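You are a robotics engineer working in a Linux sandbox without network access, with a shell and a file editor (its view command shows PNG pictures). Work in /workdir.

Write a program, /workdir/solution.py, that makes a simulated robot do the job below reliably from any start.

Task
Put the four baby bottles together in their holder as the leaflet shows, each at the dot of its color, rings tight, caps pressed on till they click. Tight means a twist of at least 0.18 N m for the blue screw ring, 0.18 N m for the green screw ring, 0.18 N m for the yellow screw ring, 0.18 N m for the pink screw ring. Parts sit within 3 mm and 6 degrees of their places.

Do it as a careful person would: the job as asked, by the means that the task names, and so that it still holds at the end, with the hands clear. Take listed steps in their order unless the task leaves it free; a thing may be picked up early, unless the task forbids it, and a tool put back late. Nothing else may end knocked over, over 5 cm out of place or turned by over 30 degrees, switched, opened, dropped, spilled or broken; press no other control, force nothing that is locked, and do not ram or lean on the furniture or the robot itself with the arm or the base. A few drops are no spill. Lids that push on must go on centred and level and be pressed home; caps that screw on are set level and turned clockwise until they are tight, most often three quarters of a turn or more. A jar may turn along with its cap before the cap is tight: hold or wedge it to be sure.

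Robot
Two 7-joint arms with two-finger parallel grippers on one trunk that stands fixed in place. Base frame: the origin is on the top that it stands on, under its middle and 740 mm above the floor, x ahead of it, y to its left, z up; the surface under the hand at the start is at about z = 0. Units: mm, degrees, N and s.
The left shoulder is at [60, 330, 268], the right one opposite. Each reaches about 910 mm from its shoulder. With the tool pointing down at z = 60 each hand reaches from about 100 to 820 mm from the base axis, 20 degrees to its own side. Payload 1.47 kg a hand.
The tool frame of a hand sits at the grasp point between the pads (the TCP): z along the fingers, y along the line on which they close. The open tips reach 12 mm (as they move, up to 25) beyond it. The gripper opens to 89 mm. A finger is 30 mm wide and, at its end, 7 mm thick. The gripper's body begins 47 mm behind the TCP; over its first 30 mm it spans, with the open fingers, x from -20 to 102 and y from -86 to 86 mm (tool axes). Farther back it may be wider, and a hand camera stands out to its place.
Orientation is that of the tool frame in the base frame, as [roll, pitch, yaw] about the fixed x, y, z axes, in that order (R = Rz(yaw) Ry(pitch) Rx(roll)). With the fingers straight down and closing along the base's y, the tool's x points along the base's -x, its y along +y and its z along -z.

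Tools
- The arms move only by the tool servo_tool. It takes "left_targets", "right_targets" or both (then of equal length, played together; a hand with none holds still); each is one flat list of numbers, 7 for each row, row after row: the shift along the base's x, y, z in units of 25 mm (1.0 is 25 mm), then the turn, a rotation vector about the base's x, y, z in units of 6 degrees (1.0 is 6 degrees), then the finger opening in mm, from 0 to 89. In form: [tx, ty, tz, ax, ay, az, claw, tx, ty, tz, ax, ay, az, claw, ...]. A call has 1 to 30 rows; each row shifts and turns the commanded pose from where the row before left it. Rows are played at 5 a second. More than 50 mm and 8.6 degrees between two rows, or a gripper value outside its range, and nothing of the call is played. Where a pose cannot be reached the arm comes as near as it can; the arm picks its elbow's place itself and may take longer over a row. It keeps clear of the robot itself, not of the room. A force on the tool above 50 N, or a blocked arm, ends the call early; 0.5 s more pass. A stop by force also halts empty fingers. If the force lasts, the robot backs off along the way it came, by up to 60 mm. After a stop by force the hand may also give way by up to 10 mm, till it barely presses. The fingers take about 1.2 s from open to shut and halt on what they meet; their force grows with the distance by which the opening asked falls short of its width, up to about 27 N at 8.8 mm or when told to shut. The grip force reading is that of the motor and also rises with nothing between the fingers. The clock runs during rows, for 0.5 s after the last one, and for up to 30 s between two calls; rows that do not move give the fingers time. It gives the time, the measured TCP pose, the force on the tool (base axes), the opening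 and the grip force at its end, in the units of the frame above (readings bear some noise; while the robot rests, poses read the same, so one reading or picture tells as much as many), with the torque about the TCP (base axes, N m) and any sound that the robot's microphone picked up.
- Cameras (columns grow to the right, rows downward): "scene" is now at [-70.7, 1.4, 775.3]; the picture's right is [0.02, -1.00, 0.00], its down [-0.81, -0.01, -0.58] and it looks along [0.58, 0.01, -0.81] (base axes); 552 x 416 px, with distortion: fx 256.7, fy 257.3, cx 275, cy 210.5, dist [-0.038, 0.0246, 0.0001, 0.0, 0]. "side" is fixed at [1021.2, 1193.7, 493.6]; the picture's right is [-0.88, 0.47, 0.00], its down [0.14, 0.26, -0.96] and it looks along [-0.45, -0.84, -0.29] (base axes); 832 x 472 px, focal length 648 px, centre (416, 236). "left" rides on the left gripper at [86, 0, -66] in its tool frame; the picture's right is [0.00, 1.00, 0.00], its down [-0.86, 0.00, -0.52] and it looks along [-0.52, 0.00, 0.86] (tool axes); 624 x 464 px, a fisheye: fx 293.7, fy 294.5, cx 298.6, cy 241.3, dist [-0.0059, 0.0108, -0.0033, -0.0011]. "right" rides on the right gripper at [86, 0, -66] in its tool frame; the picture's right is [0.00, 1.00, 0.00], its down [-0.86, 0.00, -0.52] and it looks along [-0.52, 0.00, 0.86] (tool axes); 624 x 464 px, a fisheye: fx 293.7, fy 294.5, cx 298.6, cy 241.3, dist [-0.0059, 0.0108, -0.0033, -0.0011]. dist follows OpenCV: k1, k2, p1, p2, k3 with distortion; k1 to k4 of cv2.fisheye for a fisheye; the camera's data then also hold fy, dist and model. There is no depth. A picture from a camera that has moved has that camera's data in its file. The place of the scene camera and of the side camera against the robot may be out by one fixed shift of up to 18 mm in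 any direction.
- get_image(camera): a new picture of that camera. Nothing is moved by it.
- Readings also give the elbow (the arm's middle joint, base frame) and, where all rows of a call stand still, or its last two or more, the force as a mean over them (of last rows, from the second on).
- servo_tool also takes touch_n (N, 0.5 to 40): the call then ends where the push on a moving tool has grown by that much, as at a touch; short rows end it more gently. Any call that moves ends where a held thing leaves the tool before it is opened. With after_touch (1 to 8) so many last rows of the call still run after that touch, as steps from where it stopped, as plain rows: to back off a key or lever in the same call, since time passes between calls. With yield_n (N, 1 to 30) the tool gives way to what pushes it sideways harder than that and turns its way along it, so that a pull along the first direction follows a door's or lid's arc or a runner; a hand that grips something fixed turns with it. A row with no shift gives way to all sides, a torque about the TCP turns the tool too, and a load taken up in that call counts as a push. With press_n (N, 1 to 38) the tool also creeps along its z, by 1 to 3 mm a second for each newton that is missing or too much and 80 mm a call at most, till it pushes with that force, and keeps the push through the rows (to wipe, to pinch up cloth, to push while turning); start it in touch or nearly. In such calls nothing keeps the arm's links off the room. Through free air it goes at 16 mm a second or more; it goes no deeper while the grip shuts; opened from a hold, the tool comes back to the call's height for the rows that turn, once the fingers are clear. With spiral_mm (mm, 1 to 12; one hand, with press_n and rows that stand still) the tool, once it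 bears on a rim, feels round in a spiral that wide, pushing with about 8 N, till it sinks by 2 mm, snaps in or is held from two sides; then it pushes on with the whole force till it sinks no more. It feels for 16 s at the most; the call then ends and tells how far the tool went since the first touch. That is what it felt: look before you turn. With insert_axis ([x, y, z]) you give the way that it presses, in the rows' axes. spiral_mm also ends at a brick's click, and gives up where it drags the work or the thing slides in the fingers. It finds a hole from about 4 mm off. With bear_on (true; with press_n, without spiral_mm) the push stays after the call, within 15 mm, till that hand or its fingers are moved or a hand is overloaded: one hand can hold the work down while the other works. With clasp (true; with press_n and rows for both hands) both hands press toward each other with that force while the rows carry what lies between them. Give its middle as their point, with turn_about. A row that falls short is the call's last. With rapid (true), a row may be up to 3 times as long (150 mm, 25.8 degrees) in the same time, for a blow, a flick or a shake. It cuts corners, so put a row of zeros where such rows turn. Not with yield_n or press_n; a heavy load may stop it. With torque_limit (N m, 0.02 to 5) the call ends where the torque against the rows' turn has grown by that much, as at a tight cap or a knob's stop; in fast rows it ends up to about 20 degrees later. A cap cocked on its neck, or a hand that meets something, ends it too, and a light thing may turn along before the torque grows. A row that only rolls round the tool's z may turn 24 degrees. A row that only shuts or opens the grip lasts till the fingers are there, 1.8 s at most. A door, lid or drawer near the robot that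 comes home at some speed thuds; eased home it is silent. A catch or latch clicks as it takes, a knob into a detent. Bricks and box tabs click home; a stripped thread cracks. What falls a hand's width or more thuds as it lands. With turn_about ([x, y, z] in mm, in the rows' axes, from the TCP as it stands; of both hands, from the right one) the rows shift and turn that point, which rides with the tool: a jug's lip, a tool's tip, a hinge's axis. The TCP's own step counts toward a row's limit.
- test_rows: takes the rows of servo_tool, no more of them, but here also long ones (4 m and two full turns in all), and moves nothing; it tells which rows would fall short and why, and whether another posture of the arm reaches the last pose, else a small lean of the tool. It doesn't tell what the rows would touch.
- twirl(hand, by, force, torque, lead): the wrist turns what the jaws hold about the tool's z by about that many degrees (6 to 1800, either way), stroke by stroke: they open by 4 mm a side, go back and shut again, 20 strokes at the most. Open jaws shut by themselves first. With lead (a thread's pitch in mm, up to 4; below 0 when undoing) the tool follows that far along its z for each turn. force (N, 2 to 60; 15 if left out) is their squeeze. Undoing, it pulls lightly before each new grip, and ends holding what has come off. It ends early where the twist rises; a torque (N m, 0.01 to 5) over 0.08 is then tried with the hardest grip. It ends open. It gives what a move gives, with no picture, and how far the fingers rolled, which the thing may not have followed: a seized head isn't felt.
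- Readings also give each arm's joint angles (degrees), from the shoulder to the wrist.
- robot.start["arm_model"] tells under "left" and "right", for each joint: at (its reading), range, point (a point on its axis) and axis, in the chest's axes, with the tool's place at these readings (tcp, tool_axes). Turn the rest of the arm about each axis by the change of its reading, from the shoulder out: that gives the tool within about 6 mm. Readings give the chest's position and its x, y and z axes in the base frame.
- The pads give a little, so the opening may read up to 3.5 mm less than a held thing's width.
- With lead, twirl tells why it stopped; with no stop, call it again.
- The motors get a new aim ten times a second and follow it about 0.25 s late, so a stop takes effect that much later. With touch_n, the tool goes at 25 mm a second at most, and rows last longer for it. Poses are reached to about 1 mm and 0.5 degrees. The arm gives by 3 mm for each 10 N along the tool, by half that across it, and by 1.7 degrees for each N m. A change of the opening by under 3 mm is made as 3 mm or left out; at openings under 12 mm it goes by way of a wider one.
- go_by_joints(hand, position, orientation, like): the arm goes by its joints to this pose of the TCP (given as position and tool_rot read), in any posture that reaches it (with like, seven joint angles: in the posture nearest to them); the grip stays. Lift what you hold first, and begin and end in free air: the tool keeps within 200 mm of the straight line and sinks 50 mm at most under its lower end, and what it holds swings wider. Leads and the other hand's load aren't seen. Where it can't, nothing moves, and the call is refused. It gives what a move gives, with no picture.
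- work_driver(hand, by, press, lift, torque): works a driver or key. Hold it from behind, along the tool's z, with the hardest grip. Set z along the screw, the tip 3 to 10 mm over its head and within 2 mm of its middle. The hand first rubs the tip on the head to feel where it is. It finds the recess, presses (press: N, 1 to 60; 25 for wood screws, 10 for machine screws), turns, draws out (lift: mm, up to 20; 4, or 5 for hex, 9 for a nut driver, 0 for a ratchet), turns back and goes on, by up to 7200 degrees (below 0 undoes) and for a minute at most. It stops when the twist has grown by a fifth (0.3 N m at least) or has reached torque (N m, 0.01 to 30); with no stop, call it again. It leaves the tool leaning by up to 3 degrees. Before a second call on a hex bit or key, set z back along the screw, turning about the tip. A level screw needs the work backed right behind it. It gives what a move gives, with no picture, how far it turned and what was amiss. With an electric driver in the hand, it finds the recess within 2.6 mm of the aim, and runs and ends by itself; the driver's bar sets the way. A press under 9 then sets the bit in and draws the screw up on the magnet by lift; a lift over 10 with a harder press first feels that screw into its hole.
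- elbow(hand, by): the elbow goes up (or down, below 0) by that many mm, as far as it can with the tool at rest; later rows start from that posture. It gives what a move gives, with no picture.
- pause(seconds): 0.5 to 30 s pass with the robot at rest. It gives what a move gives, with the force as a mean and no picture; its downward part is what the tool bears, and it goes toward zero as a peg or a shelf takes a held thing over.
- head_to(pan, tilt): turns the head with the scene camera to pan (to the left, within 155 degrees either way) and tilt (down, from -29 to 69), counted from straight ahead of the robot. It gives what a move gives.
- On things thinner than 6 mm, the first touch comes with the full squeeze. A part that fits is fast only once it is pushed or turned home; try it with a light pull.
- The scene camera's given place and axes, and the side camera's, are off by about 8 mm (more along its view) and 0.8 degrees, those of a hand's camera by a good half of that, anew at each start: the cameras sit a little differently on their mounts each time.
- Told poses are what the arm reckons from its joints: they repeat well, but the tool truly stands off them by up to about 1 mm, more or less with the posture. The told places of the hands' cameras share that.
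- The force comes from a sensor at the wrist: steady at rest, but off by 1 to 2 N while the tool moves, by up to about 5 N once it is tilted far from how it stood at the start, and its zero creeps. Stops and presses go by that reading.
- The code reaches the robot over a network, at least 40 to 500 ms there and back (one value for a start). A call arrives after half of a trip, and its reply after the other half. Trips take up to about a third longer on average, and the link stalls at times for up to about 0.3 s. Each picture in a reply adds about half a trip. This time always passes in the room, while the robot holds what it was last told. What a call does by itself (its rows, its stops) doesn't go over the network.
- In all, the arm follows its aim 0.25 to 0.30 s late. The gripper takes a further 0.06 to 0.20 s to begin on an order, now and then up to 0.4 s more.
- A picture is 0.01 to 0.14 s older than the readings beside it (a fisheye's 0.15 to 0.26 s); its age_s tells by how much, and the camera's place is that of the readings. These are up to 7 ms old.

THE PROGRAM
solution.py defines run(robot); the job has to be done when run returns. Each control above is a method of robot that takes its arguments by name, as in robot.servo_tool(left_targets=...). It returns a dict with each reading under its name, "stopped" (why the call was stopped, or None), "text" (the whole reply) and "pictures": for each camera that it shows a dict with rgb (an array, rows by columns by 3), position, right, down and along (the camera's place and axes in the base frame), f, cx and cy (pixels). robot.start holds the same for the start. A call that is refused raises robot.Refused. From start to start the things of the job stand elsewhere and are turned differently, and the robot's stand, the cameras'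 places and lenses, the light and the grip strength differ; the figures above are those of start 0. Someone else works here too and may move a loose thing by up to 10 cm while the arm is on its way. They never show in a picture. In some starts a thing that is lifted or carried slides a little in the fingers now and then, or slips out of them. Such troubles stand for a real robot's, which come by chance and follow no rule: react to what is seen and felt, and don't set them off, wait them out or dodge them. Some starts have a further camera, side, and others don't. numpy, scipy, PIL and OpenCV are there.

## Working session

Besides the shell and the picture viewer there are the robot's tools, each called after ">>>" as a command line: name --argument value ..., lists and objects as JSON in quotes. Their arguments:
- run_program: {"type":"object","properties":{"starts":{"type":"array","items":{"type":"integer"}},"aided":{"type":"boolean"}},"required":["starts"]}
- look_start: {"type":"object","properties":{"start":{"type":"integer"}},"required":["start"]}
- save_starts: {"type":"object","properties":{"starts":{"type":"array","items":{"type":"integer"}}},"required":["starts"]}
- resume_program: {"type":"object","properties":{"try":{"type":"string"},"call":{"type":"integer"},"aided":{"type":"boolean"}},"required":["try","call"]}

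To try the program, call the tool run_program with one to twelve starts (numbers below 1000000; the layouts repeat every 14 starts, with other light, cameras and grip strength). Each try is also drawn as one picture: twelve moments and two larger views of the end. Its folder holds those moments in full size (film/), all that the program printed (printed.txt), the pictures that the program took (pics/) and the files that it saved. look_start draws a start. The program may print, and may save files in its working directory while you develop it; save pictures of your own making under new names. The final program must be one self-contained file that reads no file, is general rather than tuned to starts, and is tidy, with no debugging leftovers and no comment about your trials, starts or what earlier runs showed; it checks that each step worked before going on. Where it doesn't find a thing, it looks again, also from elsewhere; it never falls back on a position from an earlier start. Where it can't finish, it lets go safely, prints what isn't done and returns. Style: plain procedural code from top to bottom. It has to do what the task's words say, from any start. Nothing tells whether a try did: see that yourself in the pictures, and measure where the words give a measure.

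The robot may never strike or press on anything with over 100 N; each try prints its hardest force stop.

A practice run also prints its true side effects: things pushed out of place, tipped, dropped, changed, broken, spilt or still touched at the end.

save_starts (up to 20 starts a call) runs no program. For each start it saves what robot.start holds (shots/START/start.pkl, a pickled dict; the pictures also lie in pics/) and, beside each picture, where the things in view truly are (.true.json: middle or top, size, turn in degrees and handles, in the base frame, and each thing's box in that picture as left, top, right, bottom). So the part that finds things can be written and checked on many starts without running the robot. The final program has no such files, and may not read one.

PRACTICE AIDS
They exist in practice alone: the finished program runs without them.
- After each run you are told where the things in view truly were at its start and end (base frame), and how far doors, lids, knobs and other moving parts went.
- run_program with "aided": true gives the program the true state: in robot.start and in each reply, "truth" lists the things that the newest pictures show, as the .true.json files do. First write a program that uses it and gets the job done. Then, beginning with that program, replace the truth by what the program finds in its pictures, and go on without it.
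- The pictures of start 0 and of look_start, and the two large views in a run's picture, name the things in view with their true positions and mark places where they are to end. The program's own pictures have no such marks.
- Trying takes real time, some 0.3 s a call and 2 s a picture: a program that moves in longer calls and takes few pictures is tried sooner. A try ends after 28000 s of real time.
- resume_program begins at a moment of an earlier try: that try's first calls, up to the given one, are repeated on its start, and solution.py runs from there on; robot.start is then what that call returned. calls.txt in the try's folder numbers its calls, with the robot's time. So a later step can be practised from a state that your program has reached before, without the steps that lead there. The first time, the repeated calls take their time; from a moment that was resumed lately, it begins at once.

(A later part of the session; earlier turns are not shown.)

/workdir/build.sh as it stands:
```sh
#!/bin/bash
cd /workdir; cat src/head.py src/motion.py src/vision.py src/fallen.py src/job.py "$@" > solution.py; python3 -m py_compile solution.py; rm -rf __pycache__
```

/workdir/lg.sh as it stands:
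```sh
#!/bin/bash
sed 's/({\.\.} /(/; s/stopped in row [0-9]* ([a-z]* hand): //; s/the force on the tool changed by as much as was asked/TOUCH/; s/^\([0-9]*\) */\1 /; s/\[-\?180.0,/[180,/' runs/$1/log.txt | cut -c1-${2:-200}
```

>>> run_program --starts '[317,313,309]'

```text
start 317: the program ran to its end; ended at 1326 s after 766 calls; force stops 1, the hardest at 50 N; side effects: none; picture: runs/053_start317/film.png
truly, at the start (base frame, mm): bottle holder middle [384.0, -108.0, 16.0], turned 91.0 degrees; blue baby bottle middle [473.0, -388.0, 60.0], turned 89.0 degrees; vent tube middle [563.0, -497.0, 52.0], turned 89.0 degrees; rubber nipple middle [546.0, 126.0, 28.0], turned 90.0 degrees; green baby bottle middle [388.0, -434.0, 60.0], turned 89.0 degrees; vent tube middle [564.0, -441.0, 52.0], turned 89.0 degrees; rubber nipple middle [546.0, 210.0, 28.0], turned 90.0 degrees; yellow baby bottle middle [390.0, -342.0, 60.0], turned 89.0 degrees; vent tube middle [565.0, -385.0, 52.0], turned 89.0 degrees; rubber nipple middle [546.0, 294.0, 28.0], turned 90.0 degrees; pink baby bottle middle [472.0, -480.0, 60.0], turned 89.0 degrees; vent tube middle [566.0, -329.0, 52.0], turned 89.0 degrees; rubber nipple middle [546.0, 378.0, 28.0], turned 90.0 degrees; blue screw ring middle [462.0, 294.0, 19.0], turned 90.0 degrees; blue bottle cap middle [376.0, 210.0, 33.0], turned 90.0 degrees; green screw ring middle [462.0, 126.0, 19.0], turned 90.0 degrees
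truly, at the end (base frame, mm): bottle holder middle [385.0, -108.0, 16.0], turned 91.0 degrees; blue baby bottle middle [380.0, -235.0, 60.0], turned 85.0 degrees; vent tube middle [377.0, -66.0, 79.0], turned 89.0 degrees; rubber nipple middle [377.0, 19.0, 131.0], turned 89.0 degrees; green baby bottle middle [378.0, -150.0, 60.0], turned 83.0 degrees; vent tube middle [378.0, -150.0, 79.0], turned 84.0 degrees; rubber nipple middle [379.0, -235.0, 131.0], turned 83.0 degrees; yellow baby bottle middle [377.0, -66.0, 60.0], turned 90.0 degrees; vent tube middle [380.0, -235.0, 79.0], turned 84.0 degrees; rubber nipple middle [379.0, -150.0, 131.0], turned 86.0 degrees; pink baby bottle middle [377.0, 19.0, 60.0], turned 87.0 degrees; vent tube middle [377.0, 19.0, 79.0], turned 87.0 degrees; rubber nipple middle [376.0, -66.0, 131.0], turned 82.0 degrees; blue screw ring middle [380.0, -235.0, 109.0], turned 79.0 degrees; blue bottle cap middle [380.0, -235.0, 135.0], turned 92.0 degrees; green screw ring middle [378.0, -150.0, 109.0], turned 78.0 degrees

start 313: the program ran to its end; ended at 2333 s after 1374 calls; force stops 1, the hardest at 54 N; side effects: none; picture: runs/053_start313/film.png
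truly, at the start (base frame, mm): bottle holder middle [198.0, -252.0, 16.0], turned 90.0 degrees; blue baby bottle middle [223.0, -549.0, 60.0], turned 86.0 degrees; vent tube middle [308.0, -663.0, 52.0], turned 86.0 degrees; rubber nipple middle [296.0, -24.0, 28.0], turned 90.0 degrees; green baby bottle middle [136.0, -591.0, 60.0], turned 86.0 degrees; vent tube middle [311.0, -607.0, 52.0], turned 86.0 degrees; rubber nipple middle [296.0, 60.0, 28.0], turned 90.0 degrees; yellow baby bottle middle [142.0, -499.0, 60.0], turned 86.0 degrees; vent tube middle [315.0, -551.0, 52.0], turned 86.0 degrees; rubber nipple middle [296.0, 144.0, 28.0], turned 90.0 degrees; pink baby bottle middle [217.0, -640.0, 60.0], turned 86.0 degrees; vent tube middle [319.0, -495.0, 52.0], turned 86.0 degrees; rubber nipple middle [296.0, 228.0, 28.0], turned 90.0 degrees; blue screw ring middle [212.0, 144.0, 19.0], turned 90.0 degrees; blue bottle cap middle [126.0, 60.0, 33.0], turned 90.0 degrees; green screw ring middle [212.0, -24.0, 19.0], turned 90.0 degrees
truly, at the end (base frame, mm): bottle holder middle [199.0, -253.0, 16.0], turned 90.0 degrees; blue baby bottle middle [193.0, -381.0, 60.0], turned 35.0 degrees; vent tube middle [193.0, -210.0, 79.0], turned 76.0 degrees; rubber nipple middle [192.0, -380.0, 131.0], turned 43.0 degrees; green baby bottle middle [193.0, -295.0, 60.0], turned 68.0 degrees; vent tube middle [193.0, -295.0, 79.0], turned 67.0 degrees; rubber nipple middle [194.0, -125.0, 131.0], turned 94.0 degrees; yellow baby bottle middle [193.0, -210.0, 60.0], turned 166.0 degrees; vent tube middle [193.0, -381.0, 79.0], turned 32.0 degrees; rubber nipple middle [193.0, -294.0, 131.0], turned 72.0 degrees; pink baby bottle middle [193.0, -125.0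, 60.0], turned 86.0 degrees; vent tube middle [193.0, -125.0, 79.0], turned 84.0 degrees; rubber nipple middle [194.0, -210.0, 131.0], turned 96.0 degrees; blue screw ring middle [193.0, -381.0, 109.0], turned 21.0 degrees; blue bottle cap middle [193.0, -381.0, 135.0], turned 44.0 degrees; green screw ring middle [193.0, -295.0, 109.0], turned 34.0 degrees

start 309: the program ran to its end; ended at 1529 s after 790 calls; force stops 1, the hardest at 51 N; side effects: none; picture: runs/053_start309/film.png
truly, at the start (base frame, mm): bottle holder middle [417.0, -18.0, 16.0], turned 91.0 degrees; blue baby bottle middle [472.0, -303.0, 60.0], turned 90.0 degrees; vent tube middle [564.0, -411.0, 52.0], turned 90.0 degrees; rubber nipple middle [546.0, 226.0, 28.0], turned 90.0 degrees; green baby bottle middle [388.0, -351.0, 60.0], turned 90.0 degrees; vent tube middle [564.0, -355.0, 52.0], turned 90.0 degrees; rubber nipple middle [546.0, 310.0, 28.0], turned 90.0 degrees; yellow baby bottle middle [387.0, -259.0, 60.0], turned 90.0 degrees; vent tube middle [564.0, -299.0, 52.0], turned 90.0 degrees; rubber nipple middle [546.0, 394.0, 28.0], turned 90.0 degrees; pink baby bottle middle [472.0, -395.0, 60.0], turned 90.0 degrees; vent tube middle [563.0, -243.0, 52.0], turned 90.0 degrees; rubber nipple middle [546.0, 478.0, 28.0], turned 90.0 degrees; blue screw ring middle [462.0, 394.0, 19.0], turned 90.0 degrees; blue bottle cap middle [376.0, 310.0, 33.0], turned 90.0 degrees; green screw ring middle [462.0, 226.0, 19.0], turned 90.0 degrees
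truly, at the end (base frame, mm): bottle holder middle [417.0, -18.0, 16.0], turned 91.0 degrees; blue baby bottle middle [413.0, -145.0, 60.0], turned 83.0 degrees; vent tube middle [409.0, 25.0, 79.0], turned 84.0 degrees; rubber nipple middle [412.0, -144.0, 131.0], turned 85.0 degrees; green baby bottle middle [411.0, -60.0, 60.0], turned 85.0 degrees; vent tube middle [413.0, -145.0, 79.0], turned 84.0 degrees; rubber nipple middle [408.0, 109.0, 131.0], turned 82.0 degrees; yellow baby bottle middle [409.0, 25.0, 60.0], turned 83.0 degrees; vent tube middle [408.0, 110.0, 79.0], turned 87.0 degrees; rubber nipple middle [411.0, -60.0, 131.0], turned 83.0 degrees; pink baby bottle middle [408.0, 110.0, 60.0], turned 87.0 degrees; vent tube middle [411.0, -60.0, 79.0], turned 86.0 degrees; rubber nipple middle [410.0, 25.0, 131.0], turned 82.0 degrees; blue screw ring middle [413.0, -145.0, 109.0], turned 78.0 degrees; blue bottle cap middle [413.0, -145.0, 135.0], turned 91.0 degrees; green screw ring middle [411.0, -60.0, 109.0], turned 81.0 degrees
```

```bash
cd /workdir; cp /tmp/final_a.py solution.py; for r in 053_start317 053_start313 053_start309; do echo == $r; ./lg.sh $r 110 | grep -E 'OFFSET|SIT|<lower|nudge|RESULT|trouble|Err|Trace|>recover|limit at' | grep -v bottle | sed 's/\.press.*limit/limit/; s/\.stroke.*limit/stroke limit/' | cut -d' ' -f2- | tr '\n' ';' | sed 's/OFFSET/\nOFFSET/g' | cut -c1-330; echo; done
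```

```text
== 053_start317
<lower 0.31;<lower -0.30;<lower -0.50;<lower 0.00;
OFFSET tube 6.00;<lower 0.00;SIT tube [-0.6,-0.4];
OFFSET tube 0;<lower 0.50;SIT tube [-1.0,-1.2];
OFFSET tube -6.50;<lower 0.10;SIT tube [0.6,-0.2];
OFFSET tube 0;<lower 0.30;SIT tube [1.0,-0.2];
OFFSET nipple 0;<lower 0.60;SIT nipple [0.6,0.2];
OFFSET nipple -5.00;<lower 0.40;SIT nipple [4.8,1.2];>nudge (left [376.1,17.6,40.0] [4.8,1.2,73.0]);SIT nipple [-0.8,1.0];
OFFSET nipple 3.00;<lower 0.80;SIT nipple [-0.2,0.2];
OFFSET nipple -6.50;<lower 0.50;SIT nipple [6.8,0.6];>nudge (left [378.1,-66.3,40.0] [6.8,0.6,73.0]);SIT nipple [-1.6,0.8];
OFFSET ring 0;<lower 0.10;SIT ring [-0.8,0.6];<stroke (the force on the tool passed its limit at 50 N (the readings are from after the stop); the comman;
OFFSET ring 3.50;<lower -0.20;SIT ring [0.8,1.0];
OFFSET ring 4.00;<lower 8.20;SIT ring [-0.6,1.6];
OFFSET ring 0;<lower 0.10;SIT ring [0.2,0.2];
OFFSET cap 5.00;<lower -0.20;SIT cap [-0.6,-0.2];
OFFSET cap 5.50;<lower 0.10;SIT cap [0.2,1.0];
OFFSET cap 3.50;<lower -0.10;SIT cap [0.0,0.2];
OFFSET cap 0;<lower -0.00;SIT cap [-0.6,-0.4];

== 053_start313
<lower 4.10;<lower 4.80;<lower 0.00;<lower -0.20;
OFFSET tube 6.00;<lower 0.00;SIT tube [-0.4,0.0];
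OFFSET tube 0;<lower -0.20;SIT tube [0.6,-0.8];
OFFSET tube 6.50;<lower -0.30;SIT tube [-1.0,-0.4];
OFFSET tube 0;<lower 0.50;SIT tube [0.0,-1.2];
OFFSET nipple 0;<lower 0.80;SIT nipple [0.2,-0.2];
OFFSET nipple -5.00;<lower 0.20;SIT nipple [4.6,0.0];>nudge (left [192.1,-125.1,40.0] [4.6,0.0,73.0]);SIT nipple [0.4,-0.8];
OFFSET nipple -3.00;<lower 0.90;SIT nipple [3.2,-2.2];>nudge (right [190.9,-294.3,40.0] [3.2,-2.2,73.0]);SIT nipple [2.2,-1.4];>nudge (right [190.6,-294.7,40.0] [2.2,-1.4,73.0]);SIT nipple [-0.2,-1.0];
OFFSET nipple -6.50;<lower 0.40;SIT nipple [8.0,0.6];>nudge (right [191.7,-210.4,40.0] [8.0,0.6,73.0]);SIT nipple [-2.4,0.2];>nudge (right [191.9,-210.3,40.0] [-2.4,0.2,73.0]);SIT nipple [-1.8,0.4];
OFFSET ring 0;<lower -0.20;SIT ring [0.0,0.2];<stroke (the force on the tool passed its limit at 54 N (the readings are from after the stop); the comma;
OFFSET ring 3.50;<lower -0.30;SIT ring [-1.0,0.6];
OFFSET ring 4.00;<lower -5.60;SIT ring [-0.8,0.2];>recover (ring yellow 0.00);
OFFSET ring 0;<lower 1.00;SIT ring [-0.4,0.2];
OFFSET cap 5.00;<lower 0.61;SIT cap [0.2,-0.4];
OFFSET cap 5.50;<lower 0.60;SIT cap [0.6,0.2];>recover (cap green 0.00);
OFFSET cap 3.50;<lower -0.30;SIT cap [-0.6,0.4];
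OFFSET cap 0;<lower -0.50;SIT cap [0.8,-0.2];

== 053_start309
<lower 0.30;<lower 0.10;<lower 0.20;<lower 0.30;
OFFSET tube 6.00;<lower 0.10;SIT tube [-0.6,-0.4];
OFFSET tube 0;<lower 0.20;SIT tube [-0.2,-1.2];
OFFSET tube -6.50;<lower -0.00;SIT tube [0.4,0.0];
OFFSET tube 0;<lower 0.10;SIT tube [0.2,0.2];
OFFSET nipple 0;<lower 3.70;SIT nipple [0.6,0.0];
OFFSET nipple -5.00;<lower 0.70;SIT nipple [5.2,0.0];>nudge (left [407.4,109.4,40.0] [5.2,0.0,73.0]);SIT nipple [-1.4,0.6];
OFFSET nipple -3.00;<lower 0.40;SIT nipple [1.0,0.4];
OFFSET nipple 6.50;<lower 0.60;SIT nipple [-8.2,-0.2];>nudge (left [410.8,25.1,40.0] [-8.2,-0.2,73.0]);SIT nipple [-0.4,0.6];
OFFSET ring 0;<lower 0.30;SIT ring [-0.2,0.2];<stroke (the force on the tool passed its limit at 51 N (the readings are from after the stop); the comman;
OFFSET ring -3.50;<lower 0.10;SIT ring [1.6,0.2];
OFFSET ring -4.00;<lower 4.80;SIT ring [-2.4,1.0];!trouble the fingers did not close on the ring;SIT ring [-3.0,1.6];
OFFSET ring 0;<lower 0.10;SIT ring [-0.2,0.0];
OFFSET cap -5.00;<lower -0.30;SIT cap [0.2,0.6];
OFFSET cap 5.50;<lower -0.50;SIT cap [0.2,0.0];
OFFSET cap -3.50;<lower -0.70;SIT cap [1.0,0.2];
OFFSET cap 0;<lower -0.60;SIT cap [0.2,0.0];
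```

```bash
cd /workdir && ./build.sh && cp solution.py /tmp/final_b.py && rm -rf /tmp/src_b && cp -r src /tmp/src_b && diff /tmp/final_a.py solution.py; grep -nE 'open\(|pickle|truth|log\(' solution.py
```

```text
20c20
< # up to which it can push firmly, and within which it is in the other arm's way.
---
> # up to which it pushes steadily and can push firmly at all, and within which it is in the other arm's way.
23a24
> STEADY = 590.0
89a91,92
> NECK_GRIP = 130.0
> OFF_CENTRE = 2.4
386c389
<         if play(hand, line(hand, *loaded(hand, position, yaw, goal), step=3.0, rest=2)):
---
>         if play(hand, line(hand, *loaded(hand, position, yaw, goal), step=1.5, rest=2)):
881c884
<     place, score = fit(view, kind, at(well(colour), z), 9.0 if kind == "tube" else 3.0)
---
>     place, score = fit(view, kind, at(well(colour), z), 9.0 if kind in ("tube", "nipple") else 3.0)
1234,1235c1237,1241
<     """Lower the held part till it bears, feeling to each side if it stops early; returns how far it stays short."""
<     bottom = goal - (0.0 if kind == "nipple" else SLIDE) * UP
---
>     """Lower the held part till it bears; returns how far it stays short.
> 
>     If it stops early, it feels to each side, and farther where it may have slid along the pads."""
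>     bottom, rotation = goal - (0.0 if kind == "nipple" else SLIDE) * UP, state["aim"][hand][1]
>     slides = [] if kind == "ring" else [way * at(heading(bearing(rotation[:, 0])), 0.0) for way in (5.0, -5.0)]
1238,1240c1244,1246
<     for aside in (*2.0 * spokes(4), np.zeros(3)):
<         z = reading(hand, "position")[2]
<         if z < goal[2] + (1.2 if kind == "tube" else 3.0) or kind in ("bottle", "nipple"):
---
>     for aside in (*2.0 * spokes(4), *slides, np.zeros(3)):
>         position = reading(hand, "position")
>         if position[2] < goal[2] + (1.2 if kind == "tube" else 3.0) or kind in ("bottle", "nipple"):
1242c1248,1251
<         move(hand, at(goal + aside, z + 3.0), state["aim"][hand][1], rest=1)
---
>         clear = position[2] + (6.0 if kind == "cap" else 3.0)
>         if apart(position, goal + aside) > 4.5:
>             move(hand, at(position, clear), rotation)
>         move(hand, at(goal + aside, clear), rotation, rest=1)
1254a1264
>     state["below"] = target - well(colour)
1331a1342,1366
> def nudge(hand, axis, aside):
>     """Centre a nipple that sits off to one side: the fingers shut on its rim and on the bottle's neck together."""
>     yaw = max(np.arange(*yaw_range(hand, axis), 5.0), key=lambda angle: abs(heading(angle + 90.0) @ aside[:2]))
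>     state["grip"][hand] = 62.0
>     move(hand, at(axis, SAFE_Z - 20.0), step=15.0, rest=1)
>     roll(hand, yaw)
>     if not sink(hand, at(axis, NECK_GRIP), 4.0):
>         fingers(hand, 38.0)
>         fingers(hand, 62.0)
>     rise(hand, SAFE_Z)
> 
> 
> def sitting(hand, kind, colour):
>     """Where the part sits on its bottle, a nipple nudged to the middle if need be, or None; and the yaw for work there."""
>     z = {"nipple": seat(kind), "ring": state["ring"][colour]}.get(kind, PARTS[kind]["meet"])
>     for nudges_left in (2, 1, 0):
>         view, yaw = overlook(hand, colour)
>         axis, below = on_top(view, kind, colour, z), well(colour) + state["below"]
>         if axis is None or kind != "nipple" or apart(axis, below) < OFF_CENTRE:
>             return axis, yaw
>         if nudges_left:
>             nudge(hand, below, axis - below)
>     return None, yaw
> 
> 
1334c1369,1370
<     if not reaches(hand, well(colour)) or (kind in ("tube", "ring", "cap") and apart(SHOULDER[hand], well(colour)) > STRONG):
---
>     far = apart(SHOULDER[hand], well(colour)) > (STRONG if cramped(OTHER[hand], well(colour)) else STEADY)
>     if not reaches(hand, well(colour)) or (far and kind in ("tube", "ring", "cap")):
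1337,1338c1373
<     view, yaw = overlook(hand, colour)
<     axis = on_top(view, kind, colour, {"nipple": seat(kind), "ring": state["ring"][colour]}.get(kind, PARTS[kind]["meet"]))
---
>     axis, yaw = sitting(hand, kind, colour)
1370c1405
<     state.update({"heard": [], "tried": [], "taken at": None, "left at": None})
---
>     state.update({"heard": [], "tried": [], "taken at": None, "left at": None, "below": np.zeros(3)})
414:    light = np.log(cv2.GaussianBlur(picture["rgb"].astype(np.float32), (0, 0), 0.8) + 4.0)
```

>>> run_program --starts '[319,320,321,322,323,324,325,326,327,328]'

```text
start 319: the program ran to its end; ended at 1300 s after 674 calls; force stops 0; side effects: none; picture: runs/054_start319/film.png
truly, at the start (base frame, mm): bottle holder middle [395.0, -101.0, 16.0], turned 85.0 degrees; blue baby bottle middle [457.0, -396.0, 60.0], turned 95.0 degrees; vent tube middle [558.0, -496.0, 52.0], turned 95.0 degrees; rubber nipple middle [546.0, 126.0, 28.0], turned 90.0 degrees; green baby bottle middle [377.0, -451.0, 60.0], turned 95.0 degrees; vent tube middle [553.0, -440.0, 52.0], turned 95.0 degrees; rubber nipple middle [546.0, 210.0, 28.0], turned 90.0 degrees; yellow baby bottle middle [369.0, -360.0, 60.0], turned 95.0 degrees; vent tube middle [548.0, -384.0, 52.0], turned 95.0 degrees; rubber nipple middle [546.0, 294.0, 28.0], turned 90.0 degrees; pink baby bottle middle [465.0, -488.0, 60.0], turned 95.0 degrees; vent tube middle [543.0, -329.0, 52.0], turned 95.0 degrees; rubber nipple middle [546.0, 378.0, 28.0], turned 90.0 degrees; blue screw ring middle [462.0, 294.0, 19.0], turned 90.0 degrees; blue bottle cap middle [376.0, 210.0, 33.0], turned 90.0 degrees; green screw ring middle [462.0, 126.0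, 19.0], turned 90.0 degrees
truly, at the end (base frame, mm): bottle holder middle [396.0, -101.0, 16.0], turned 85.0 degrees; blue baby bottle middle [378.0, -227.0, 60.0], turned 83.0 degrees; vent tube middle [385.0, -143.0, 79.0], turned 86.0 degrees; rubber nipple middle [394.0, -58.0, 131.0], turned 75.0 degrees; green baby bottle middle [386.0, -143.0, 60.0], turned 86.0 degrees; vent tube middle [378.0, -227.0, 79.0], turned 84.0 degrees; rubber nipple middle [379.0, -227.0, 131.0], turned 75.0 degrees; yellow baby bottle middle [393.0, -58.0, 60.0], turned 81.0 degrees; vent tube middle [400.0, 27.0, 79.0], turned 86.0 degrees; rubber nipple middle [399.0, 27.0, 131.0], turned 74.0 degrees; pink baby bottle middle [400.0, 27.0, 60.0], turned 85.0 degrees; vent tube middle [394.0, -59.0, 79.0], turned 83.0 degrees; rubber nipple middle [386.0, -143.0, 131.0], turned 79.0 degrees; blue screw ring middle [378.0, -227.0, 109.0], turned 72.0 degrees; blue bottle cap middle [378.0, -227.0, 135.0], turned 86.0 degrees; green screw ring middle [386.0, -143.0, 109.0], turned 70.0 degrees

start 320: the program ran to its end; ended at 1260 s after 662 calls; force stops 0; side effects: none; picture: runs/054_start320/film.png
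truly, at the start (base frame, mm): bottle holder middle [367.0, -18.0, 16.0], turned 98.0 degrees; blue baby bottle middle [447.0, -297.0, 60.0], turned 92.0 degrees; vent tube middle [543.0, -401.0, 52.0], turned 92.0 degrees; rubber nipple middle [546.0, 226.0, 28.0], turned 90.0 degrees; green baby bottle middle [365.0, -348.0, 60.0], turned 92.0 degrees; vent tube middle [541.0, -345.0, 52.0], turned 92.0 degrees; rubber nipple middle [546.0, 310.0, 28.0], turned 90.0 degrees; yellow baby bottle middle [361.0, -256.0, 60.0], turned 92.0 degrees; vent tube middle [539.0, -289.0, 52.0], turned 92.0 degrees; rubber nipple middle [546.0, 394.0, 28.0], turned 90.0 degrees; pink baby bottle middle [451.0, -389.0, 60.0], turned 92.0 degrees; vent tube middle [536.0, -233.0, 52.0], turned 92.0 degrees; rubber nipple middle [546.0, 478.0, 28.0], turned 90.0 degrees; blue screw ring middle [462.0, 394.0, 19.0], turned 90.0 degrees; blue bottle cap middle [376.0, 310.0, 33.0], turned 90.0 degrees; green screw ring middle [462.0, 226.0, 19.0], turned 90.0 degrees
truly, at the end (base frame, mm): bottle holder middle [368.0, -19.0, 16.0], turned 98.0 degrees; blue baby bottle middle [380.0, -147.0, 60.0], turned 95.0 degrees; vent tube middle [356.0, 23.0, 79.0], turned 104.0 degrees; rubber nipple middle [380.0, -147.0, 131.0], turned 90.0 degrees; green baby bottle middle [368.0, -63.0, 60.0], turned 95.0 degrees; vent tube middle [368.0, -63.0, 79.0], turned 106.0 degrees; rubber nipple middle [342.0, 106.0, 131.0], turned 91.0 degrees; yellow baby bottle middle [355.0, 22.0, 60.0], turned 95.0 degrees; vent tube middle [380.0, -147.0, 79.0], turned 94.0 degrees; rubber nipple middle [368.0, -63.0, 131.0], turned 90.0 degrees; pink baby bottle middle [343.0, 105.0, 60.0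], turned 96.0 degrees; vent tube middle [342.0, 105.0, 79.0], turned 96.0 degrees; rubber nipple middle [355.0, 22.0, 131.0], turned 94.0 degrees; blue screw ring middle [380.0, -147.0, 109.0], turned 87.0 degrees; blue bottle cap middle [380.0, -147.0, 135.0], turned 98.0 degrees; green screw ring middle [368.0, -63.0, 109.0], turned 88.0 degrees

start 321: the program ran to its end; ended at 1209 s after 678 calls; force stops 1, the hardest at 50 N; side effects: none; picture: runs/054_start321/film.png
truly, at the start (base frame, mm): bottle holder middle [403.0, -16.0, 16.0], turned 78.0 degrees; blue baby bottle middle [450.0, -308.0, 60.0], turned 92.0 degrees; vent tube middle [546.0, -413.0, 52.0], turned 92.0 degrees; rubber nipple middle [546.0, 226.0, 28.0], turned 90.0 degrees; green baby bottle middle [368.0, -359.0, 60.0], turned 92.0 degrees; vent tube middle [544.0, -357.0, 52.0], turned 92.0 degrees; rubber nipple middle [546.0, 310.0, 28.0], turned 90.0 degrees; yellow baby bottle middle [365.0, -267.0, 60.0], turned 92.0 degrees; vent tube middle [542.0, -301.0, 52.0], turned 92.0 degrees; rubber nipple middle [546.0, 394.0, 28.0], turned 90.0 degrees; pink baby bottle middle [453.0, -400.0, 60.0], turned 92.0 degrees; vent tube middle [540.0, -245.0, 52.0], turned 92.0 degrees; rubber nipple middle [546.0, 478.0, 28.0], turned 90.0 degrees; blue screw ring middle [462.0, 394.0, 19.0], turned 90.0 degrees; blue bottle cap middle [376.0, 310.0, 33.0], turned 90.0 degrees; green screw ring middle [462.0, 226.0, 19.0], turned 90.0 degrees
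truly, at the end (base frame, mm): bottle holder middle [404.0, -15.0, 16.0], turned 77.0 degrees; blue baby bottle middle [369.0, -138.0, 60.0], turned 75.0 degrees; vent tube middle [406.0, 27.0, 79.0], turned 76.0 degrees; rubber nipple middle [406.0, 28.0, 131.0], turned 74.0 degrees; green baby bottle middle [388.0, -55.0, 60.0], turned 68.0 degrees; vent tube middle [369.0, -138.0, 79.0], turned 73.0 degrees; rubber nipple middle [426.0, 111.0, 131.0], turned 72.0 degrees; yellow baby bottle middle [406.0, 27.0, 60.0], turned 77.0 degrees; vent tube middle [425.0, 111.0, 79.0], turned 78.0 degrees; rubber nipple middle [369.0, -138.0, 131.0], turned 72.0 degrees; pink baby bottle middle [425.0, 111.0, 60.0], turned 76.0 degrees; vent tube middle [388.0, -55.0, 79.0], turned 70.0 degrees; rubber nipple middle [388.0, -54.0, 131.0], turned 62.0 degrees; blue screw ring middle [369.0, -138.0, 109.0], turned 65.0 degrees; blue bottle cap middle [369.0, -138.0, 135.0], turned 77.0 degrees; green screw ring middle [388.0, -55.0, 109.0], turned 45.0 degrees

start 322: the program ran to its end; ended at 1297 s after 708 calls; force stops 1, the hardest at 54 N; side effects: none; picture: runs/054_start322/film.png
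truly, at the start (base frame, mm): bottle holder middle [452.0, -4.0, 16.0], turned 97.0 degrees; blue baby bottle middle [469.0, -305.0, 60.0], turned 91.0 degrees; vent tube middle [562.0, -411.0, 52.0], turned 91.0 degrees; rubber nipple middle [546.0, 226.0, 28.0], turned 90.0 degrees; green baby bottle middle [385.0, -354.0, 60.0], turned 91.0 degrees; vent tube middle [561.0, -355.0, 52.0], turned 91.0 degrees; rubber nipple middle [546.0, 310.0, 28.0], turned 90.0 degrees; yellow baby bottle middle [384.0, -262.0, 60.0], turned 91.0 degrees; vent tube middle [561.0, -299.0, 52.0], turned 91.0 degrees; rubber nipple middle [546.0, 394.0, 28.0], turned 90.0 degrees; pink baby bottle middle [470.0, -397.0, 60.0], turned 91.0 degrees; vent tube middle [560.0, -243.0, 52.0], turned 91.0 degrees; rubber nipple middle [546.0, 478.0, 28.0], turned 90.0 degrees; blue screw ring middle [462.0, 394.0, 19.0], turned 90.0 degrees; blue bottle cap middle [376.0, 310.0, 33.0], turned 90.0 degrees; green screw ring middle [462.0, 226.0, 19.0], turned 90.0 degrees
truly, at the end (base frame, mm): bottle holder middle [453.0, -3.0, 16.0], turned 97.0 degrees; blue baby bottle middle [462.0, -130.0, 60.0], turned 91.0 degrees; vent tube middle [442.0, 39.0, 79.0], turned 94.0 degrees; rubber nipple middle [433.0, 123.0, 131.0], turned 96.0 degrees; green baby bottle middle [452.0, -46.0, 60.0], turned 92.0 degrees; vent tube middle [452.0, -46.0, 79.0], turned 94.0 degrees; rubber nipple middle [461.0, -130.0, 131.0], turned 90.0 degrees; yellow baby bottle middle [442.0, 39.0, 60.0], turned 93.0 degrees; vent tube middle [462.0, -130.0, 79.0], turned 91.0 degrees; rubber nipple middle [451.0, -45.0, 131.0], turned 91.0 degrees; pink baby bottle middle [432.0, 123.0, 60.0], turned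 94.0 degrees; vent tube middle [432.0, 123.0, 79.0], turned 95.0 degrees; rubber nipple middle [442.0, 39.0, 131.0], turned 93.0 degrees; blue screw ring middle [462.0, -130.0, 109.0], turned 84.0 degrees; blue bottle cap middle [462.0, -130.0, 135.0], turned 97.0 degrees; green screw ring middle [452.0, -46.0, 109.0], turned 56.0 degrees

start 323: the program ran to its end; ended at 1422 s after 687 calls; force stops 0; side effects: none; picture: runs/054_start323/film.png
truly, at the start (base frame, mm): bottle holder middle [417.0, -18.0, 16.0], turned 91.0 degrees; blue baby bottle middle [471.0, -303.0, 60.0], turned 90.0 degrees; vent tube middle [564.0, -411.0, 52.0], turned 90.0 degrees; rubber nipple middle [546.0, 226.0, 28.0], turned 90.0 degrees; green baby bottle middle [388.0, -352.0, 60.0], turned 90.0 degrees; vent tube middle [564.0, -355.0, 52.0], turned 90.0 degrees; rubber nipple middle [546.0, 310.0, 28.0], turned 90.0 degrees; yellow baby bottle middle [387.0, -260.0, 60.0], turned 90.0 degrees; vent tube middle [563.0, -299.0, 52.0], turned 90.0 degrees; rubber nipple middle [546.0, 394.0, 28.0], turned 90.0 degrees; pink baby bottle middle [472.0, -395.0, 60.0], turned 90.0 degrees; vent tube middle [563.0, -243.0, 52.0], turned 90.0 degrees; rubber nipple middle [546.0, 478.0, 28.0], turned 90.0 degrees; blue screw ring middle [462.0, 394.0, 19.0], turned 90.0 degrees; blue bottle cap middle [376.0, 310.0, 33.0], turned 90.0 degrees; green screw ring middle [462.0, 226.0, 19.0], turned 90.0 degrees
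truly, at the end (base frame, mm): bottle holder middle [419.0, -20.0, 16.0], turned 91.0 degrees; blue baby bottle middle [415.0, -148.0, 60.0], turned 85.0 degrees; vent tube middle [411.0, 23.0, 79.0], turned 88.0 degrees; rubber nipple middle [410.0, 107.0, 131.0], turned 85.0 degrees; green baby bottle middle [413.0, -64.0, 60.0], turned 92.0 degrees; vent tube middle [413.0, -64.0, 79.0], turned 92.0 degrees; rubber nipple middle [415.0, -148.0, 131.0], turned 84.0 degrees; yellow baby bottle middle [411.0, 23.0, 60.0], turned 89.0 degrees; vent tube middle [415.0, -148.0, 79.0], turned 85.0 degrees; rubber nipple middle [413.0, -64.0, 131.0], turned 96.0 degrees; pink baby bottle middle [409.0, 107.0, 60.0], turned 85.0 degrees; vent tube middle [409.0, 107.0, 79.0], turned 87.0 degrees; rubber nipple middle [411.0, 23.0, 131.0], turned 87.0 degrees; blue screw ring middle [415.0, -148.0, 109.0], turned 77.0 degrees; blue bottle cap middle [415.0, -148.0, 135.0], turned 91.0 degrees; green screw ring middle [413.0, -64.0, 109.0], turned 80.0 degrees

start 324: the program ran to its end; ended at 1261 s after 693 calls; force stops 0; side effects: none; picture: runs/054_start324/film.png
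truly, at the start (base frame, mm): bottle holder middle [404.0, -15.0, 16.0], turned 83.0 degrees; blue baby bottle middle [457.0, -307.0, 60.0], turned 91.0 degrees; vent tube middle [551.0, -413.0, 52.0], turned 91.0 degrees; rubber nipple middle [546.0, 226.0, 28.0], turned 90.0 degrees; green baby bottle middle [374.0, -357.0, 60.0], turned 91.0 degrees; vent tube middle [550.0, -357.0, 52.0], turned 91.0 degrees; rubber nipple middle [546.0, 310.0, 28.0], turned 90.0 degrees; yellow baby bottle middle [372.0, -265.0, 60.0], turned 91.0 degrees; vent tube middle [549.0, -301.0, 52.0], turned 91.0 degrees; rubber nipple middle [546.0, 394.0, 28.0], turned 90.0 degrees; pink baby bottle middle [459.0, -399.0, 60.0], turned 91.0 degrees; vent tube middle [547.0, -246.0, 52.0], turned 91.0 degrees; rubber nipple middle [546.0, 478.0, 28.0], turned 90.0 degrees; blue screw ring middle [462.0, 394.0, 19.0], turned 90.0 degrees; blue bottle cap middle [376.0, 310.0, 33.0], turned 90.0 degrees; green screw ring middle [462.0, 226.0, 19.0], turned 90.0 degrees
truly, at the end (base frame, mm): bottle holder middle [405.0, -14.0, 16.0], turned 83.0 degrees; blue baby bottle middle [383.0, -139.0, 60.0], turned 77.0 degrees; vent tube middle [402.0, 30.0, 79.0], turned 79.0 degrees; rubber nipple middle [383.0, -139.0, 131.0], turned 70.0 degrees; green baby bottle middle [394.0, -55.0, 60.0], turned 78.0 degrees; vent tube middle [394.0, -55.0, 79.0], turned 77.0 degrees; rubber nipple middle [403.0, 30.0, 131.0], turned 72.0 degrees; yellow baby bottle middle [403.0, 30.0, 60.0], turned 79.0 degrees; vent tube middle [383.0, -139.0, 79.0], turned 77.0 degrees; rubber nipple middle [413.0, 114.0, 131.0], turned 84.0 degrees; pink baby bottle middle [413.0, 114.0, 60.0], turned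 80.0 degrees; vent tube middle [414.0, 114.0, 79.0], turned 80.0 degrees; rubber nipple middle [393.0, -55.0, 131.0], turned 75.0 degrees; blue screw ring middle [383.0, -139.0, 109.0], turned 71.0 degrees; blue bottle cap middle [383.0, -139.0, 135.0], turned 84.0 degrees; green screw ring middle [394.0, -55.0, 109.0], turned 62.0 degrees

start 325: the program ran to its end; ended at 1349 s after 680 calls; force stops 0; side effects: none; picture: runs/054_start325/film.png
truly, at the start (base frame, mm): bottle holder middle [456.0, -1.0, 16.0], turned 89.0 degrees; blue baby bottle middle [463.0, -282.0, 60.0], turned 89.0 degrees; vent tube middle [554.0, -391.0, 52.0], turned 89.0 degrees; rubber nipple middle [546.0, 226.0, 28.0], turned 90.0 degrees; green baby bottle middle [378.0, -329.0, 60.0], turned 89.0 degrees; vent tube middle [554.0, -335.0, 52.0], turned 89.0 degrees; rubber nipple middle [546.0, 310.0, 28.0], turned 90.0 degrees; yellow baby bottle middle [379.0, -237.0, 60.0], turned 89.0 degrees; vent tube middle [555.0, -279.0, 52.0], turned 89.0 degrees; rubber nipple middle [546.0, 394.0, 28.0], turned 90.0 degrees; pink baby bottle middle [462.0, -374.0, 60.0], turned 89.0 degrees; vent tube middle [555.0, -223.0, 52.0], turned 89.0 degrees; rubber nipple middle [546.0, 478.0, 28.0], turned 90.0 degrees; blue screw ring middle [462.0, 394.0, 19.0], turned 90.0 degrees; blue bottle cap middle [376.0, 310.0, 33.0], turned 90.0 degrees; green screw ring middle [462.0, 226.0, 19.0], turned 90.0 degrees
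truly, at the end (base frame, mm): bottle holder middle [457.0, -1.0, 16.0], turned 89.0 degrees; blue baby bottle middle [447.0, -128.0, 60.0], turned 81.0 degrees; vent tube middle [451.0, 41.0, 79.0], turned 80.0 degrees; rubber nipple middle [447.0, -128.0, 131.0], turned 81.0 degrees; green baby bottle middle [449.0, -44.0, 60.0], turned 80.0 degrees; vent tube middle [449.0, -44.0, 79.0], turned 80.0 degrees; rubber nipple middle [453.0, 127.0, 131.0], turned 81.0 degrees; yellow baby bottle middle [452.0, 42.0, 60.0], turned 79.0 degrees; vent tube middle [447.0, -128.0, 79.0], turned 81.0 degrees; rubber nipple middle [449.0, -44.0, 131.0], turned 79.0 degrees; pink baby bottle middle [453.0, 126.0, 60.0], turned 80.0 degrees; vent tube middle [453.0, 126.0, 79.0], turned 80.0 degrees; rubber nipple middle [452.0, 41.0, 131.0], turned 83.0 degrees; blue screw ring middle [447.0, -128.0, 109.0], turned 76.0 degrees; blue bottle cap middle [447.0, -128.0, 135.0], turned 89.0 degrees; green screw ring middle [449.0, -44.0, 109.0], turned 34.0 degrees

start 326: the program ran to its end; ended at 1233 s after 713 calls; force stops 1, the hardest at 54 N; side effects: none; picture: runs/054_start326/film.png
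truly, at the start (base frame, mm): bottle holder middle [434.0, -130.0, 16.0], turned 89.0 degrees; blue baby bottle middle [460.0, -400.0, 60.0], turned 91.0 degrees; vent tube middle [553.0, -507.0, 52.0], turned 91.0 degrees; rubber nipple middle [546.0, 126.0, 28.0], turned 90.0 degrees; green baby bottle middle [377.0, -449.0, 60.0], turned 91.0 degrees; vent tube middle [553.0, -451.0, 52.0], turned 91.0 degrees; rubber nipple middle [546.0, 210.0, 28.0], turned 90.0 degrees; yellow baby bottle middle [376.0, -357.0, 60.0], turned 91.0 degrees; vent tube middle [552.0, -395.0, 52.0], turned 91.0 degrees; rubber nipple middle [546.0, 294.0, 28.0], turned 90.0 degrees; pink baby bottle middle [461.0, -492.0, 60.0], turned 91.0 degrees; vent tube middle [551.0, -339.0, 52.0], turned 91.0 degrees; rubber nipple middle [546.0, 378.0, 28.0], turned 90.0 degrees; blue screw ring middle [462.0, 294.0, 19.0], turned 90.0 degrees; blue bottle cap middle [376.0, 210.0, 33.0], turned 90.0 degrees; green screw ring middle [462.0, 126.0, 19.0], turned 90.0 degrees
truly, at the end (base frame, mm): bottle holder middle [435.0, -130.0, 16.0], turned 89.0 degrees; blue baby bottle middle [427.0, -257.0, 60.0], turned 86.0 degrees; vent tube middle [429.0, -88.0, 79.0], turned 86.0 degrees; rubber nipple middle [427.0, -257.0, 131.0], turned 85.0 degrees; green baby bottle middle [428.0, -172.0, 60.0], turned 86.0 degrees; vent tube middle [428.0, -172.0, 79.0], turned 85.0 degrees; rubber nipple middle [431.0, -2.0, 131.0], turned 83.0 degrees; yellow baby bottle middle [429.0, -88.0, 60.0], turned 86.0 degrees; vent tube middle [430.0, -2.0, 79.0], turned 85.0 degrees; rubber nipple middle [428.0, -172.0, 131.0], turned 83.0 degrees; pink baby bottle middle [430.0, -2.0, 60.0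], turned 83.0 degrees; vent tube middle [427.0, -257.0, 79.0], turned 86.0 degrees; rubber nipple middle [428.0, -87.0, 131.0], turned 82.0 degrees; blue screw ring middle [427.0, -257.0, 109.0], turned 79.0 degrees; blue bottle cap middle [427.0, -257.0, 135.0], turned 89.0 degrees; green screw ring middle [428.0, -172.0, 109.0], turned 65.0 degrees

start 327: the program ran to its end; ended at 2337 s after 1353 calls; force stops 0; side effects: none; picture: runs/054_start327/film.png
truly, at the start (base frame, mm): bottle holder middle [198.0, -252.0, 16.0], turned 90.0 degrees; blue baby bottle middle [223.0, -549.0, 60.0], turned 86.0 degrees; vent tube middle [307.0, -663.0, 52.0], turned 86.0 degrees; rubber nipple middle [296.0, -24.0, 28.0], turned 90.0 degrees; green baby bottle middle [136.0, -591.0, 60.0], turned 86.0 degrees; vent tube middle [311.0, -607.0, 52.0], turned 86.0 degrees; rubber nipple middle [296.0, 60.0, 28.0], turned 90.0 degrees; yellow baby bottle middle [142.0, -499.0, 60.0], turned 86.0 degrees; vent tube middle [315.0, -551.0, 52.0], turned 86.0 degrees; rubber nipple middle [296.0, 144.0, 28.0], turned 90.0 degrees; pink baby bottle middle [217.0, -640.0, 60.0], turned 86.0 degrees; vent tube middle [319.0, -495.0, 52.0], turned 86.0 degrees; rubber nipple middle [296.0, 228.0, 28.0], turned 90.0 degrees; blue screw ring middle [212.0, 144.0, 19.0], turned 90.0 degrees; blue bottle cap middle [126.0, 60.0, 33.0], turned 90.0 degrees; green screw ring middle [212.0, -24.0, 19.0], turned 90.0 degrees
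truly, at the end (base frame, mm): bottle holder middle [200.0, -253.0, 16.0], turned 89.0 degrees; blue baby bottle middle [193.0, -381.0, 60.0], turned 29.0 degrees; vent tube middle [194.0, -211.0, 79.0], turned 79.0 degrees; rubber nipple middle [192.0, -381.0, 131.0], turned 34.0 degrees; green baby bottle middle [194.0, -296.0, 60.0], turned 70.0 degrees; vent tube middle [194.0, -296.0, 79.0], turned 68.0 degrees; rubber nipple middle [195.0, -127.0, 131.0], turned 88.0 degrees; yellow baby bottle middle [195.0, -211.0, 60.0], turned 165.0 degrees; vent tube middle [195.0, -126.0, 79.0], turned 78.0 degrees; rubber nipple middle [193.0, -296.0, 131.0], turned 72.0 degrees; pink baby bottle middle [195.0, -126.0, 60.0], turned 79.0 degrees; vent tube middle [193.0, -381.0, 79.0], turned 28.0 degrees; rubber nipple middle [194.0, -210.0, 131.0], turned 85.0 degrees; blue screw ring middle [193.0, -381.0, 109.0], turned 25.0 degrees; blue bottle cap middle [193.0, -381.0, 135.0], turned 43.0 degrees; green screw ring middle [194.0, -296.0, 109.0], turned 34.0 degrees

start 328: the program ran to its end; ended at 1623 s after 750 calls; force stops 2, the hardest at 54 N; side effects: none; picture: runs/054_start328/film.png
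truly, at the start (base frame, mm): bottle holder middle [381.0, -104.0, 16.0], turned 96.0 degrees; blue baby bottle middle [458.0, -418.0, 60.0], turned 99.0 degrees; vent tube middle [566.0, -509.0, 52.0], turned 99.0 degrees; rubber nipple middle [546.0, 126.0, 28.0], turned 90.0 degrees; green baby bottle middle [383.0, -479.0, 60.0], turned 99.0 degrees; vent tube middle [557.0, -454.0, 52.0], turned 99.0 degrees; rubber nipple middle [546.0, 210.0, 28.0], turned 90.0 degrees; yellow baby bottle middle [368.0, -388.0, 60.0], turned 99.0 degrees; vent tube middle [548.0, -399.0, 52.0], turned 99.0 degrees; rubber nipple middle [546.0, 294.0, 28.0], turned 90.0 degrees; pink baby bottle middle [473.0, -509.0, 60.0], turned 99.0 degrees; vent tube middle [539.0, -344.0, 52.0], turned 99.0 degrees; rubber nipple middle [546.0, 378.0, 28.0], turned 90.0 degrees; blue screw ring middle [462.0, 294.0, 19.0], turned 90.0 degrees; blue bottle cap middle [376.0, 210.0, 33.0], turned 90.0 degrees; green screw ring middle [462.0, 126.0, 19.0], turned 90.0 degrees
truly, at the end (base frame, mm): bottle holder middle [382.0, -103.0, 16.0], turned 95.0 degrees; blue baby bottle middle [388.0, -230.0, 60.0], turned 99.0 degrees; vent tube middle [371.0, -61.0, 79.0], turned 99.0 degrees; rubber nipple middle [388.0, -230.0, 131.0], turned 91.0 degrees; green baby bottle middle [380.0, -146.0, 60.0], turned 97.0 degrees; vent tube middle [388.0, -230.0, 79.0], turned 100.0 degrees; rubber nipple middle [363.0, 22.0, 131.0], turned 95.0 degrees; yellow baby bottle middle [372.0, -61.0, 60.0], turned 96.0 degrees; vent tube middle [364.0, 23.0, 79.0], turned 53.0 degrees; rubber nipple middle [380.0, -146.0, 131.0], turned 87.0 degrees; pink baby bottle middle [364.0, 23.0, 60.0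], turned 97.0 degrees; vent tube middle [380.0, -146.0, 79.0], turned 100.0 degrees; rubber nipple middle [372.0, -61.0, 131.0], turned 86.0 degrees; blue screw ring middle [388.0, -230.0, 109.0], turned 83.0 degrees; blue bottle cap middle [388.0, -230.0, 135.0], turned 96.0 degrees; green screw ring middle [380.0, -146.0, 109.0], turned 83.0 degrees
```

```bash
cd /workdir; for r in runs/054_*; do echo "$r: $(cat $r/printed.txt | tr '\n' ';')"; done
```

```text
runs/054_start319: 
runs/054_start320: 
runs/054_start321: 
runs/054_start322: 
runs/054_start323: 
runs/054_start324: 
runs/054_start325: 
runs/054_start326: 
runs/054_start327: 
runs/054_start328: 
```

```bash
cd /workdir; cmp solution.py /tmp/final_b.py && cmp solution.py runs/054_start319/solution.py && echo "solution.py is the tested file"; ls runs/054_start319/film; python3 - <<'EOF'
import cv2, numpy as np, glob
ims=[]
for s in range(319,329):
    im=cv2.imread(f'runs/054_start{s}/film.png')[600:1000]
    im=np.clip(im*(230./max(80,np.percentile(im,97))),0,255).astype(np.uint8)
    cv2.putText(im,str(s),(2,24),0,0.8,(255,255,255),2); ims.append(im)
for k,part in enumerate((ims[:3],ims[3:6],ims[6:8],ims[8:])):
    cv2.imwrite(f'v/end{k}.png',np.vstack(part))
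EOF
```

```text
solution.py is the tested file
00_0s.png
01_52s.png
02_88s.png
03_144s.png
04_207s.png
05_321s.png
06_444s.png
07_650s.png
08_762s.png
09_942s.png
10_1101s.png
11_1300s.png
```

View /workdir/v/end0.png

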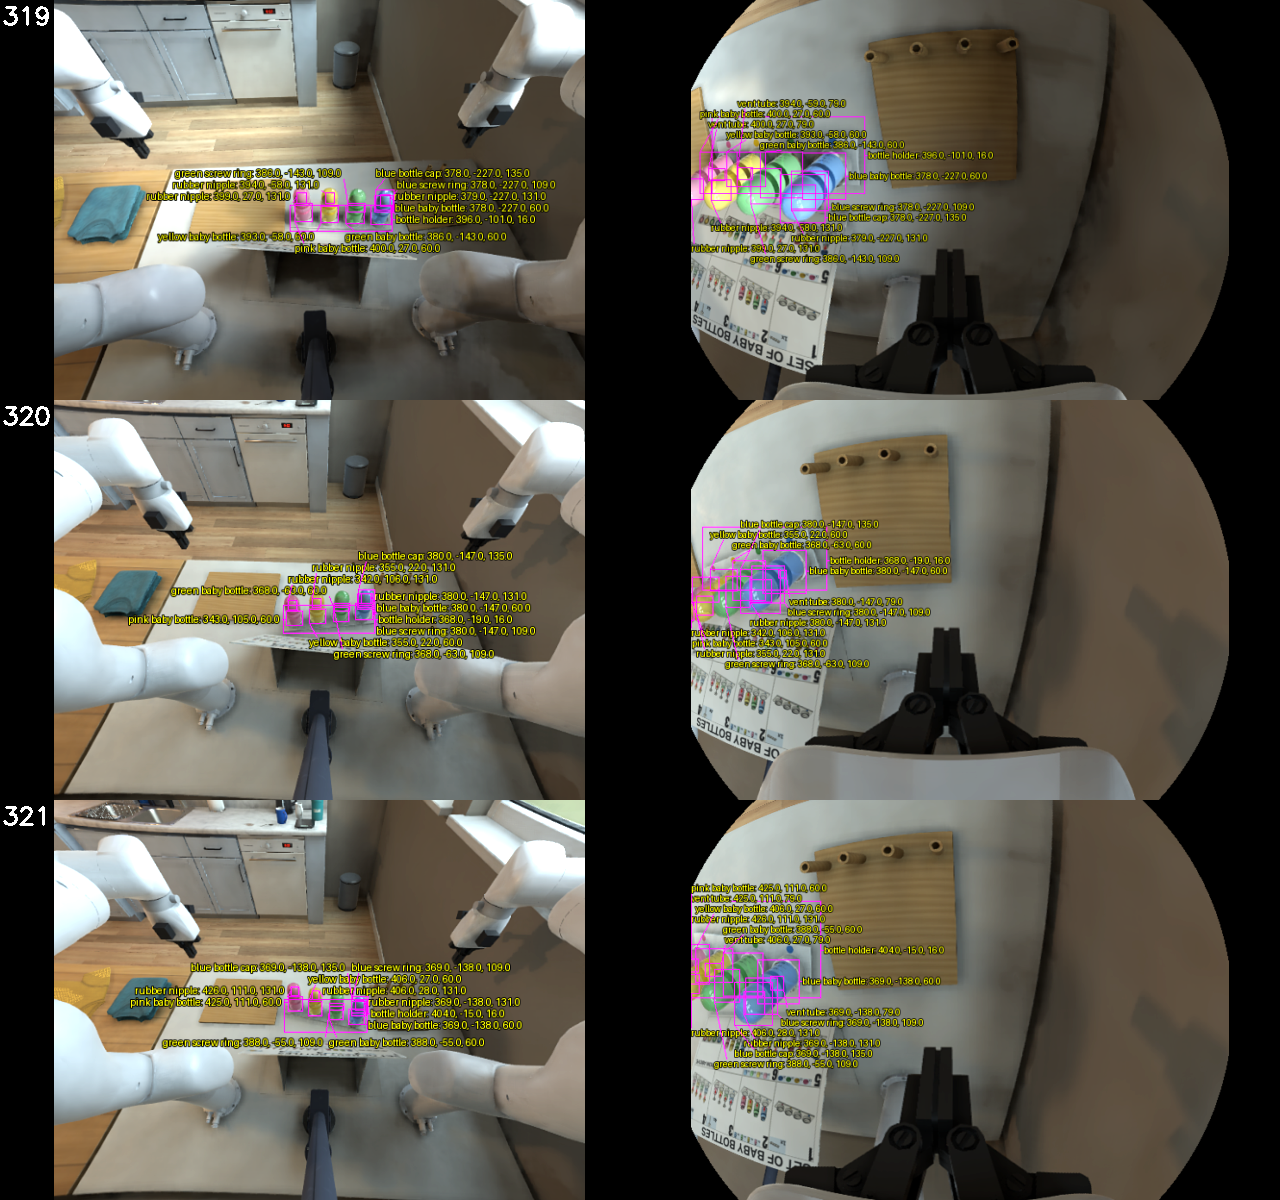

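```bash
cd /workdir && python3 - <<'EOF'
import cv2, numpy as np, glob, json
H={319:(396,-101),320:(368,-19),321:(404,-15),322:(453,-3),323:(419,-20),324:(405,-14),325:(457,-1),326:(435,-130),327:(200,-253),328:(382,-103)}
eye=np.array([-70.7,1.4,775.3]); A=np.array([[0.02,-1,0],[-0.81,-0.01,-0.58],[0.58,0.01,-0.81]])
ims=[]
for s,h in H.items():
    im=cv2.imread(sorted(glob.glob(f'runs/054_start{s}/film/*.png'))[-1]); k=im.shape[1]/552
    p=A@(np.array([*h,85])-eye); c=np.array([275+256.7*p[0]/p[2],210.5+257.3*p[1]/p[2]])*k
    z=3.3/k; M=np.array([[z,0,300-z*c[0]],[0,z,130-z*c[1]]])
    im=cv2.warpAffine(im,M,(600,260),flags=cv2.INTER_CUBIC)
    im=np.clip(im*(230./max(60,np.percentile(im,97))),0,255).astype(np.uint8)
    cv2.putText(im,str(s),(4,24),0,0.8,(0,0,255),2); ims.append(im)
cv2.imwrite('v/ends.png',np.vstack([np.hstack(ims[i:i+2]) for i in range(0,10,2)]))
EOF
for s in 319 320 321 322 323 324 325 326 327 328; do echo "$s images $(grep -c get_image runs/054_start$s/calls.txt) three-view searches at calls: $(awk '{a[NR]=$4; n[NR]=$1} END{for(i=1;i<=NR-4;i++) if(a[i]=="get_image"&&a[i+1]=="servo_tool"&&a[i+2]=="get_image"&&a[i+3]=="servo_tool"&&a[i+4]=="get_image") printf "%s ", n[i]}' runs/054_start$s/calls.txt)"; done
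```

```text
319 images 91 three-view searches at calls: 
320 images 91 three-view searches at calls: 
321 images 95 three-view searches at calls: 
322 images 94 three-view searches at calls: 
323 images 92 three-view searches at calls: 
324 images 96 three-view searches at calls: 305 
325 images 92 three-view searches at calls: 
326 images 96 three-view searches at calls: 308 
327 images 123 three-view searches at calls: 76 91 987 1228 
328 images 101 three-view searches at calls: 160 258 
```

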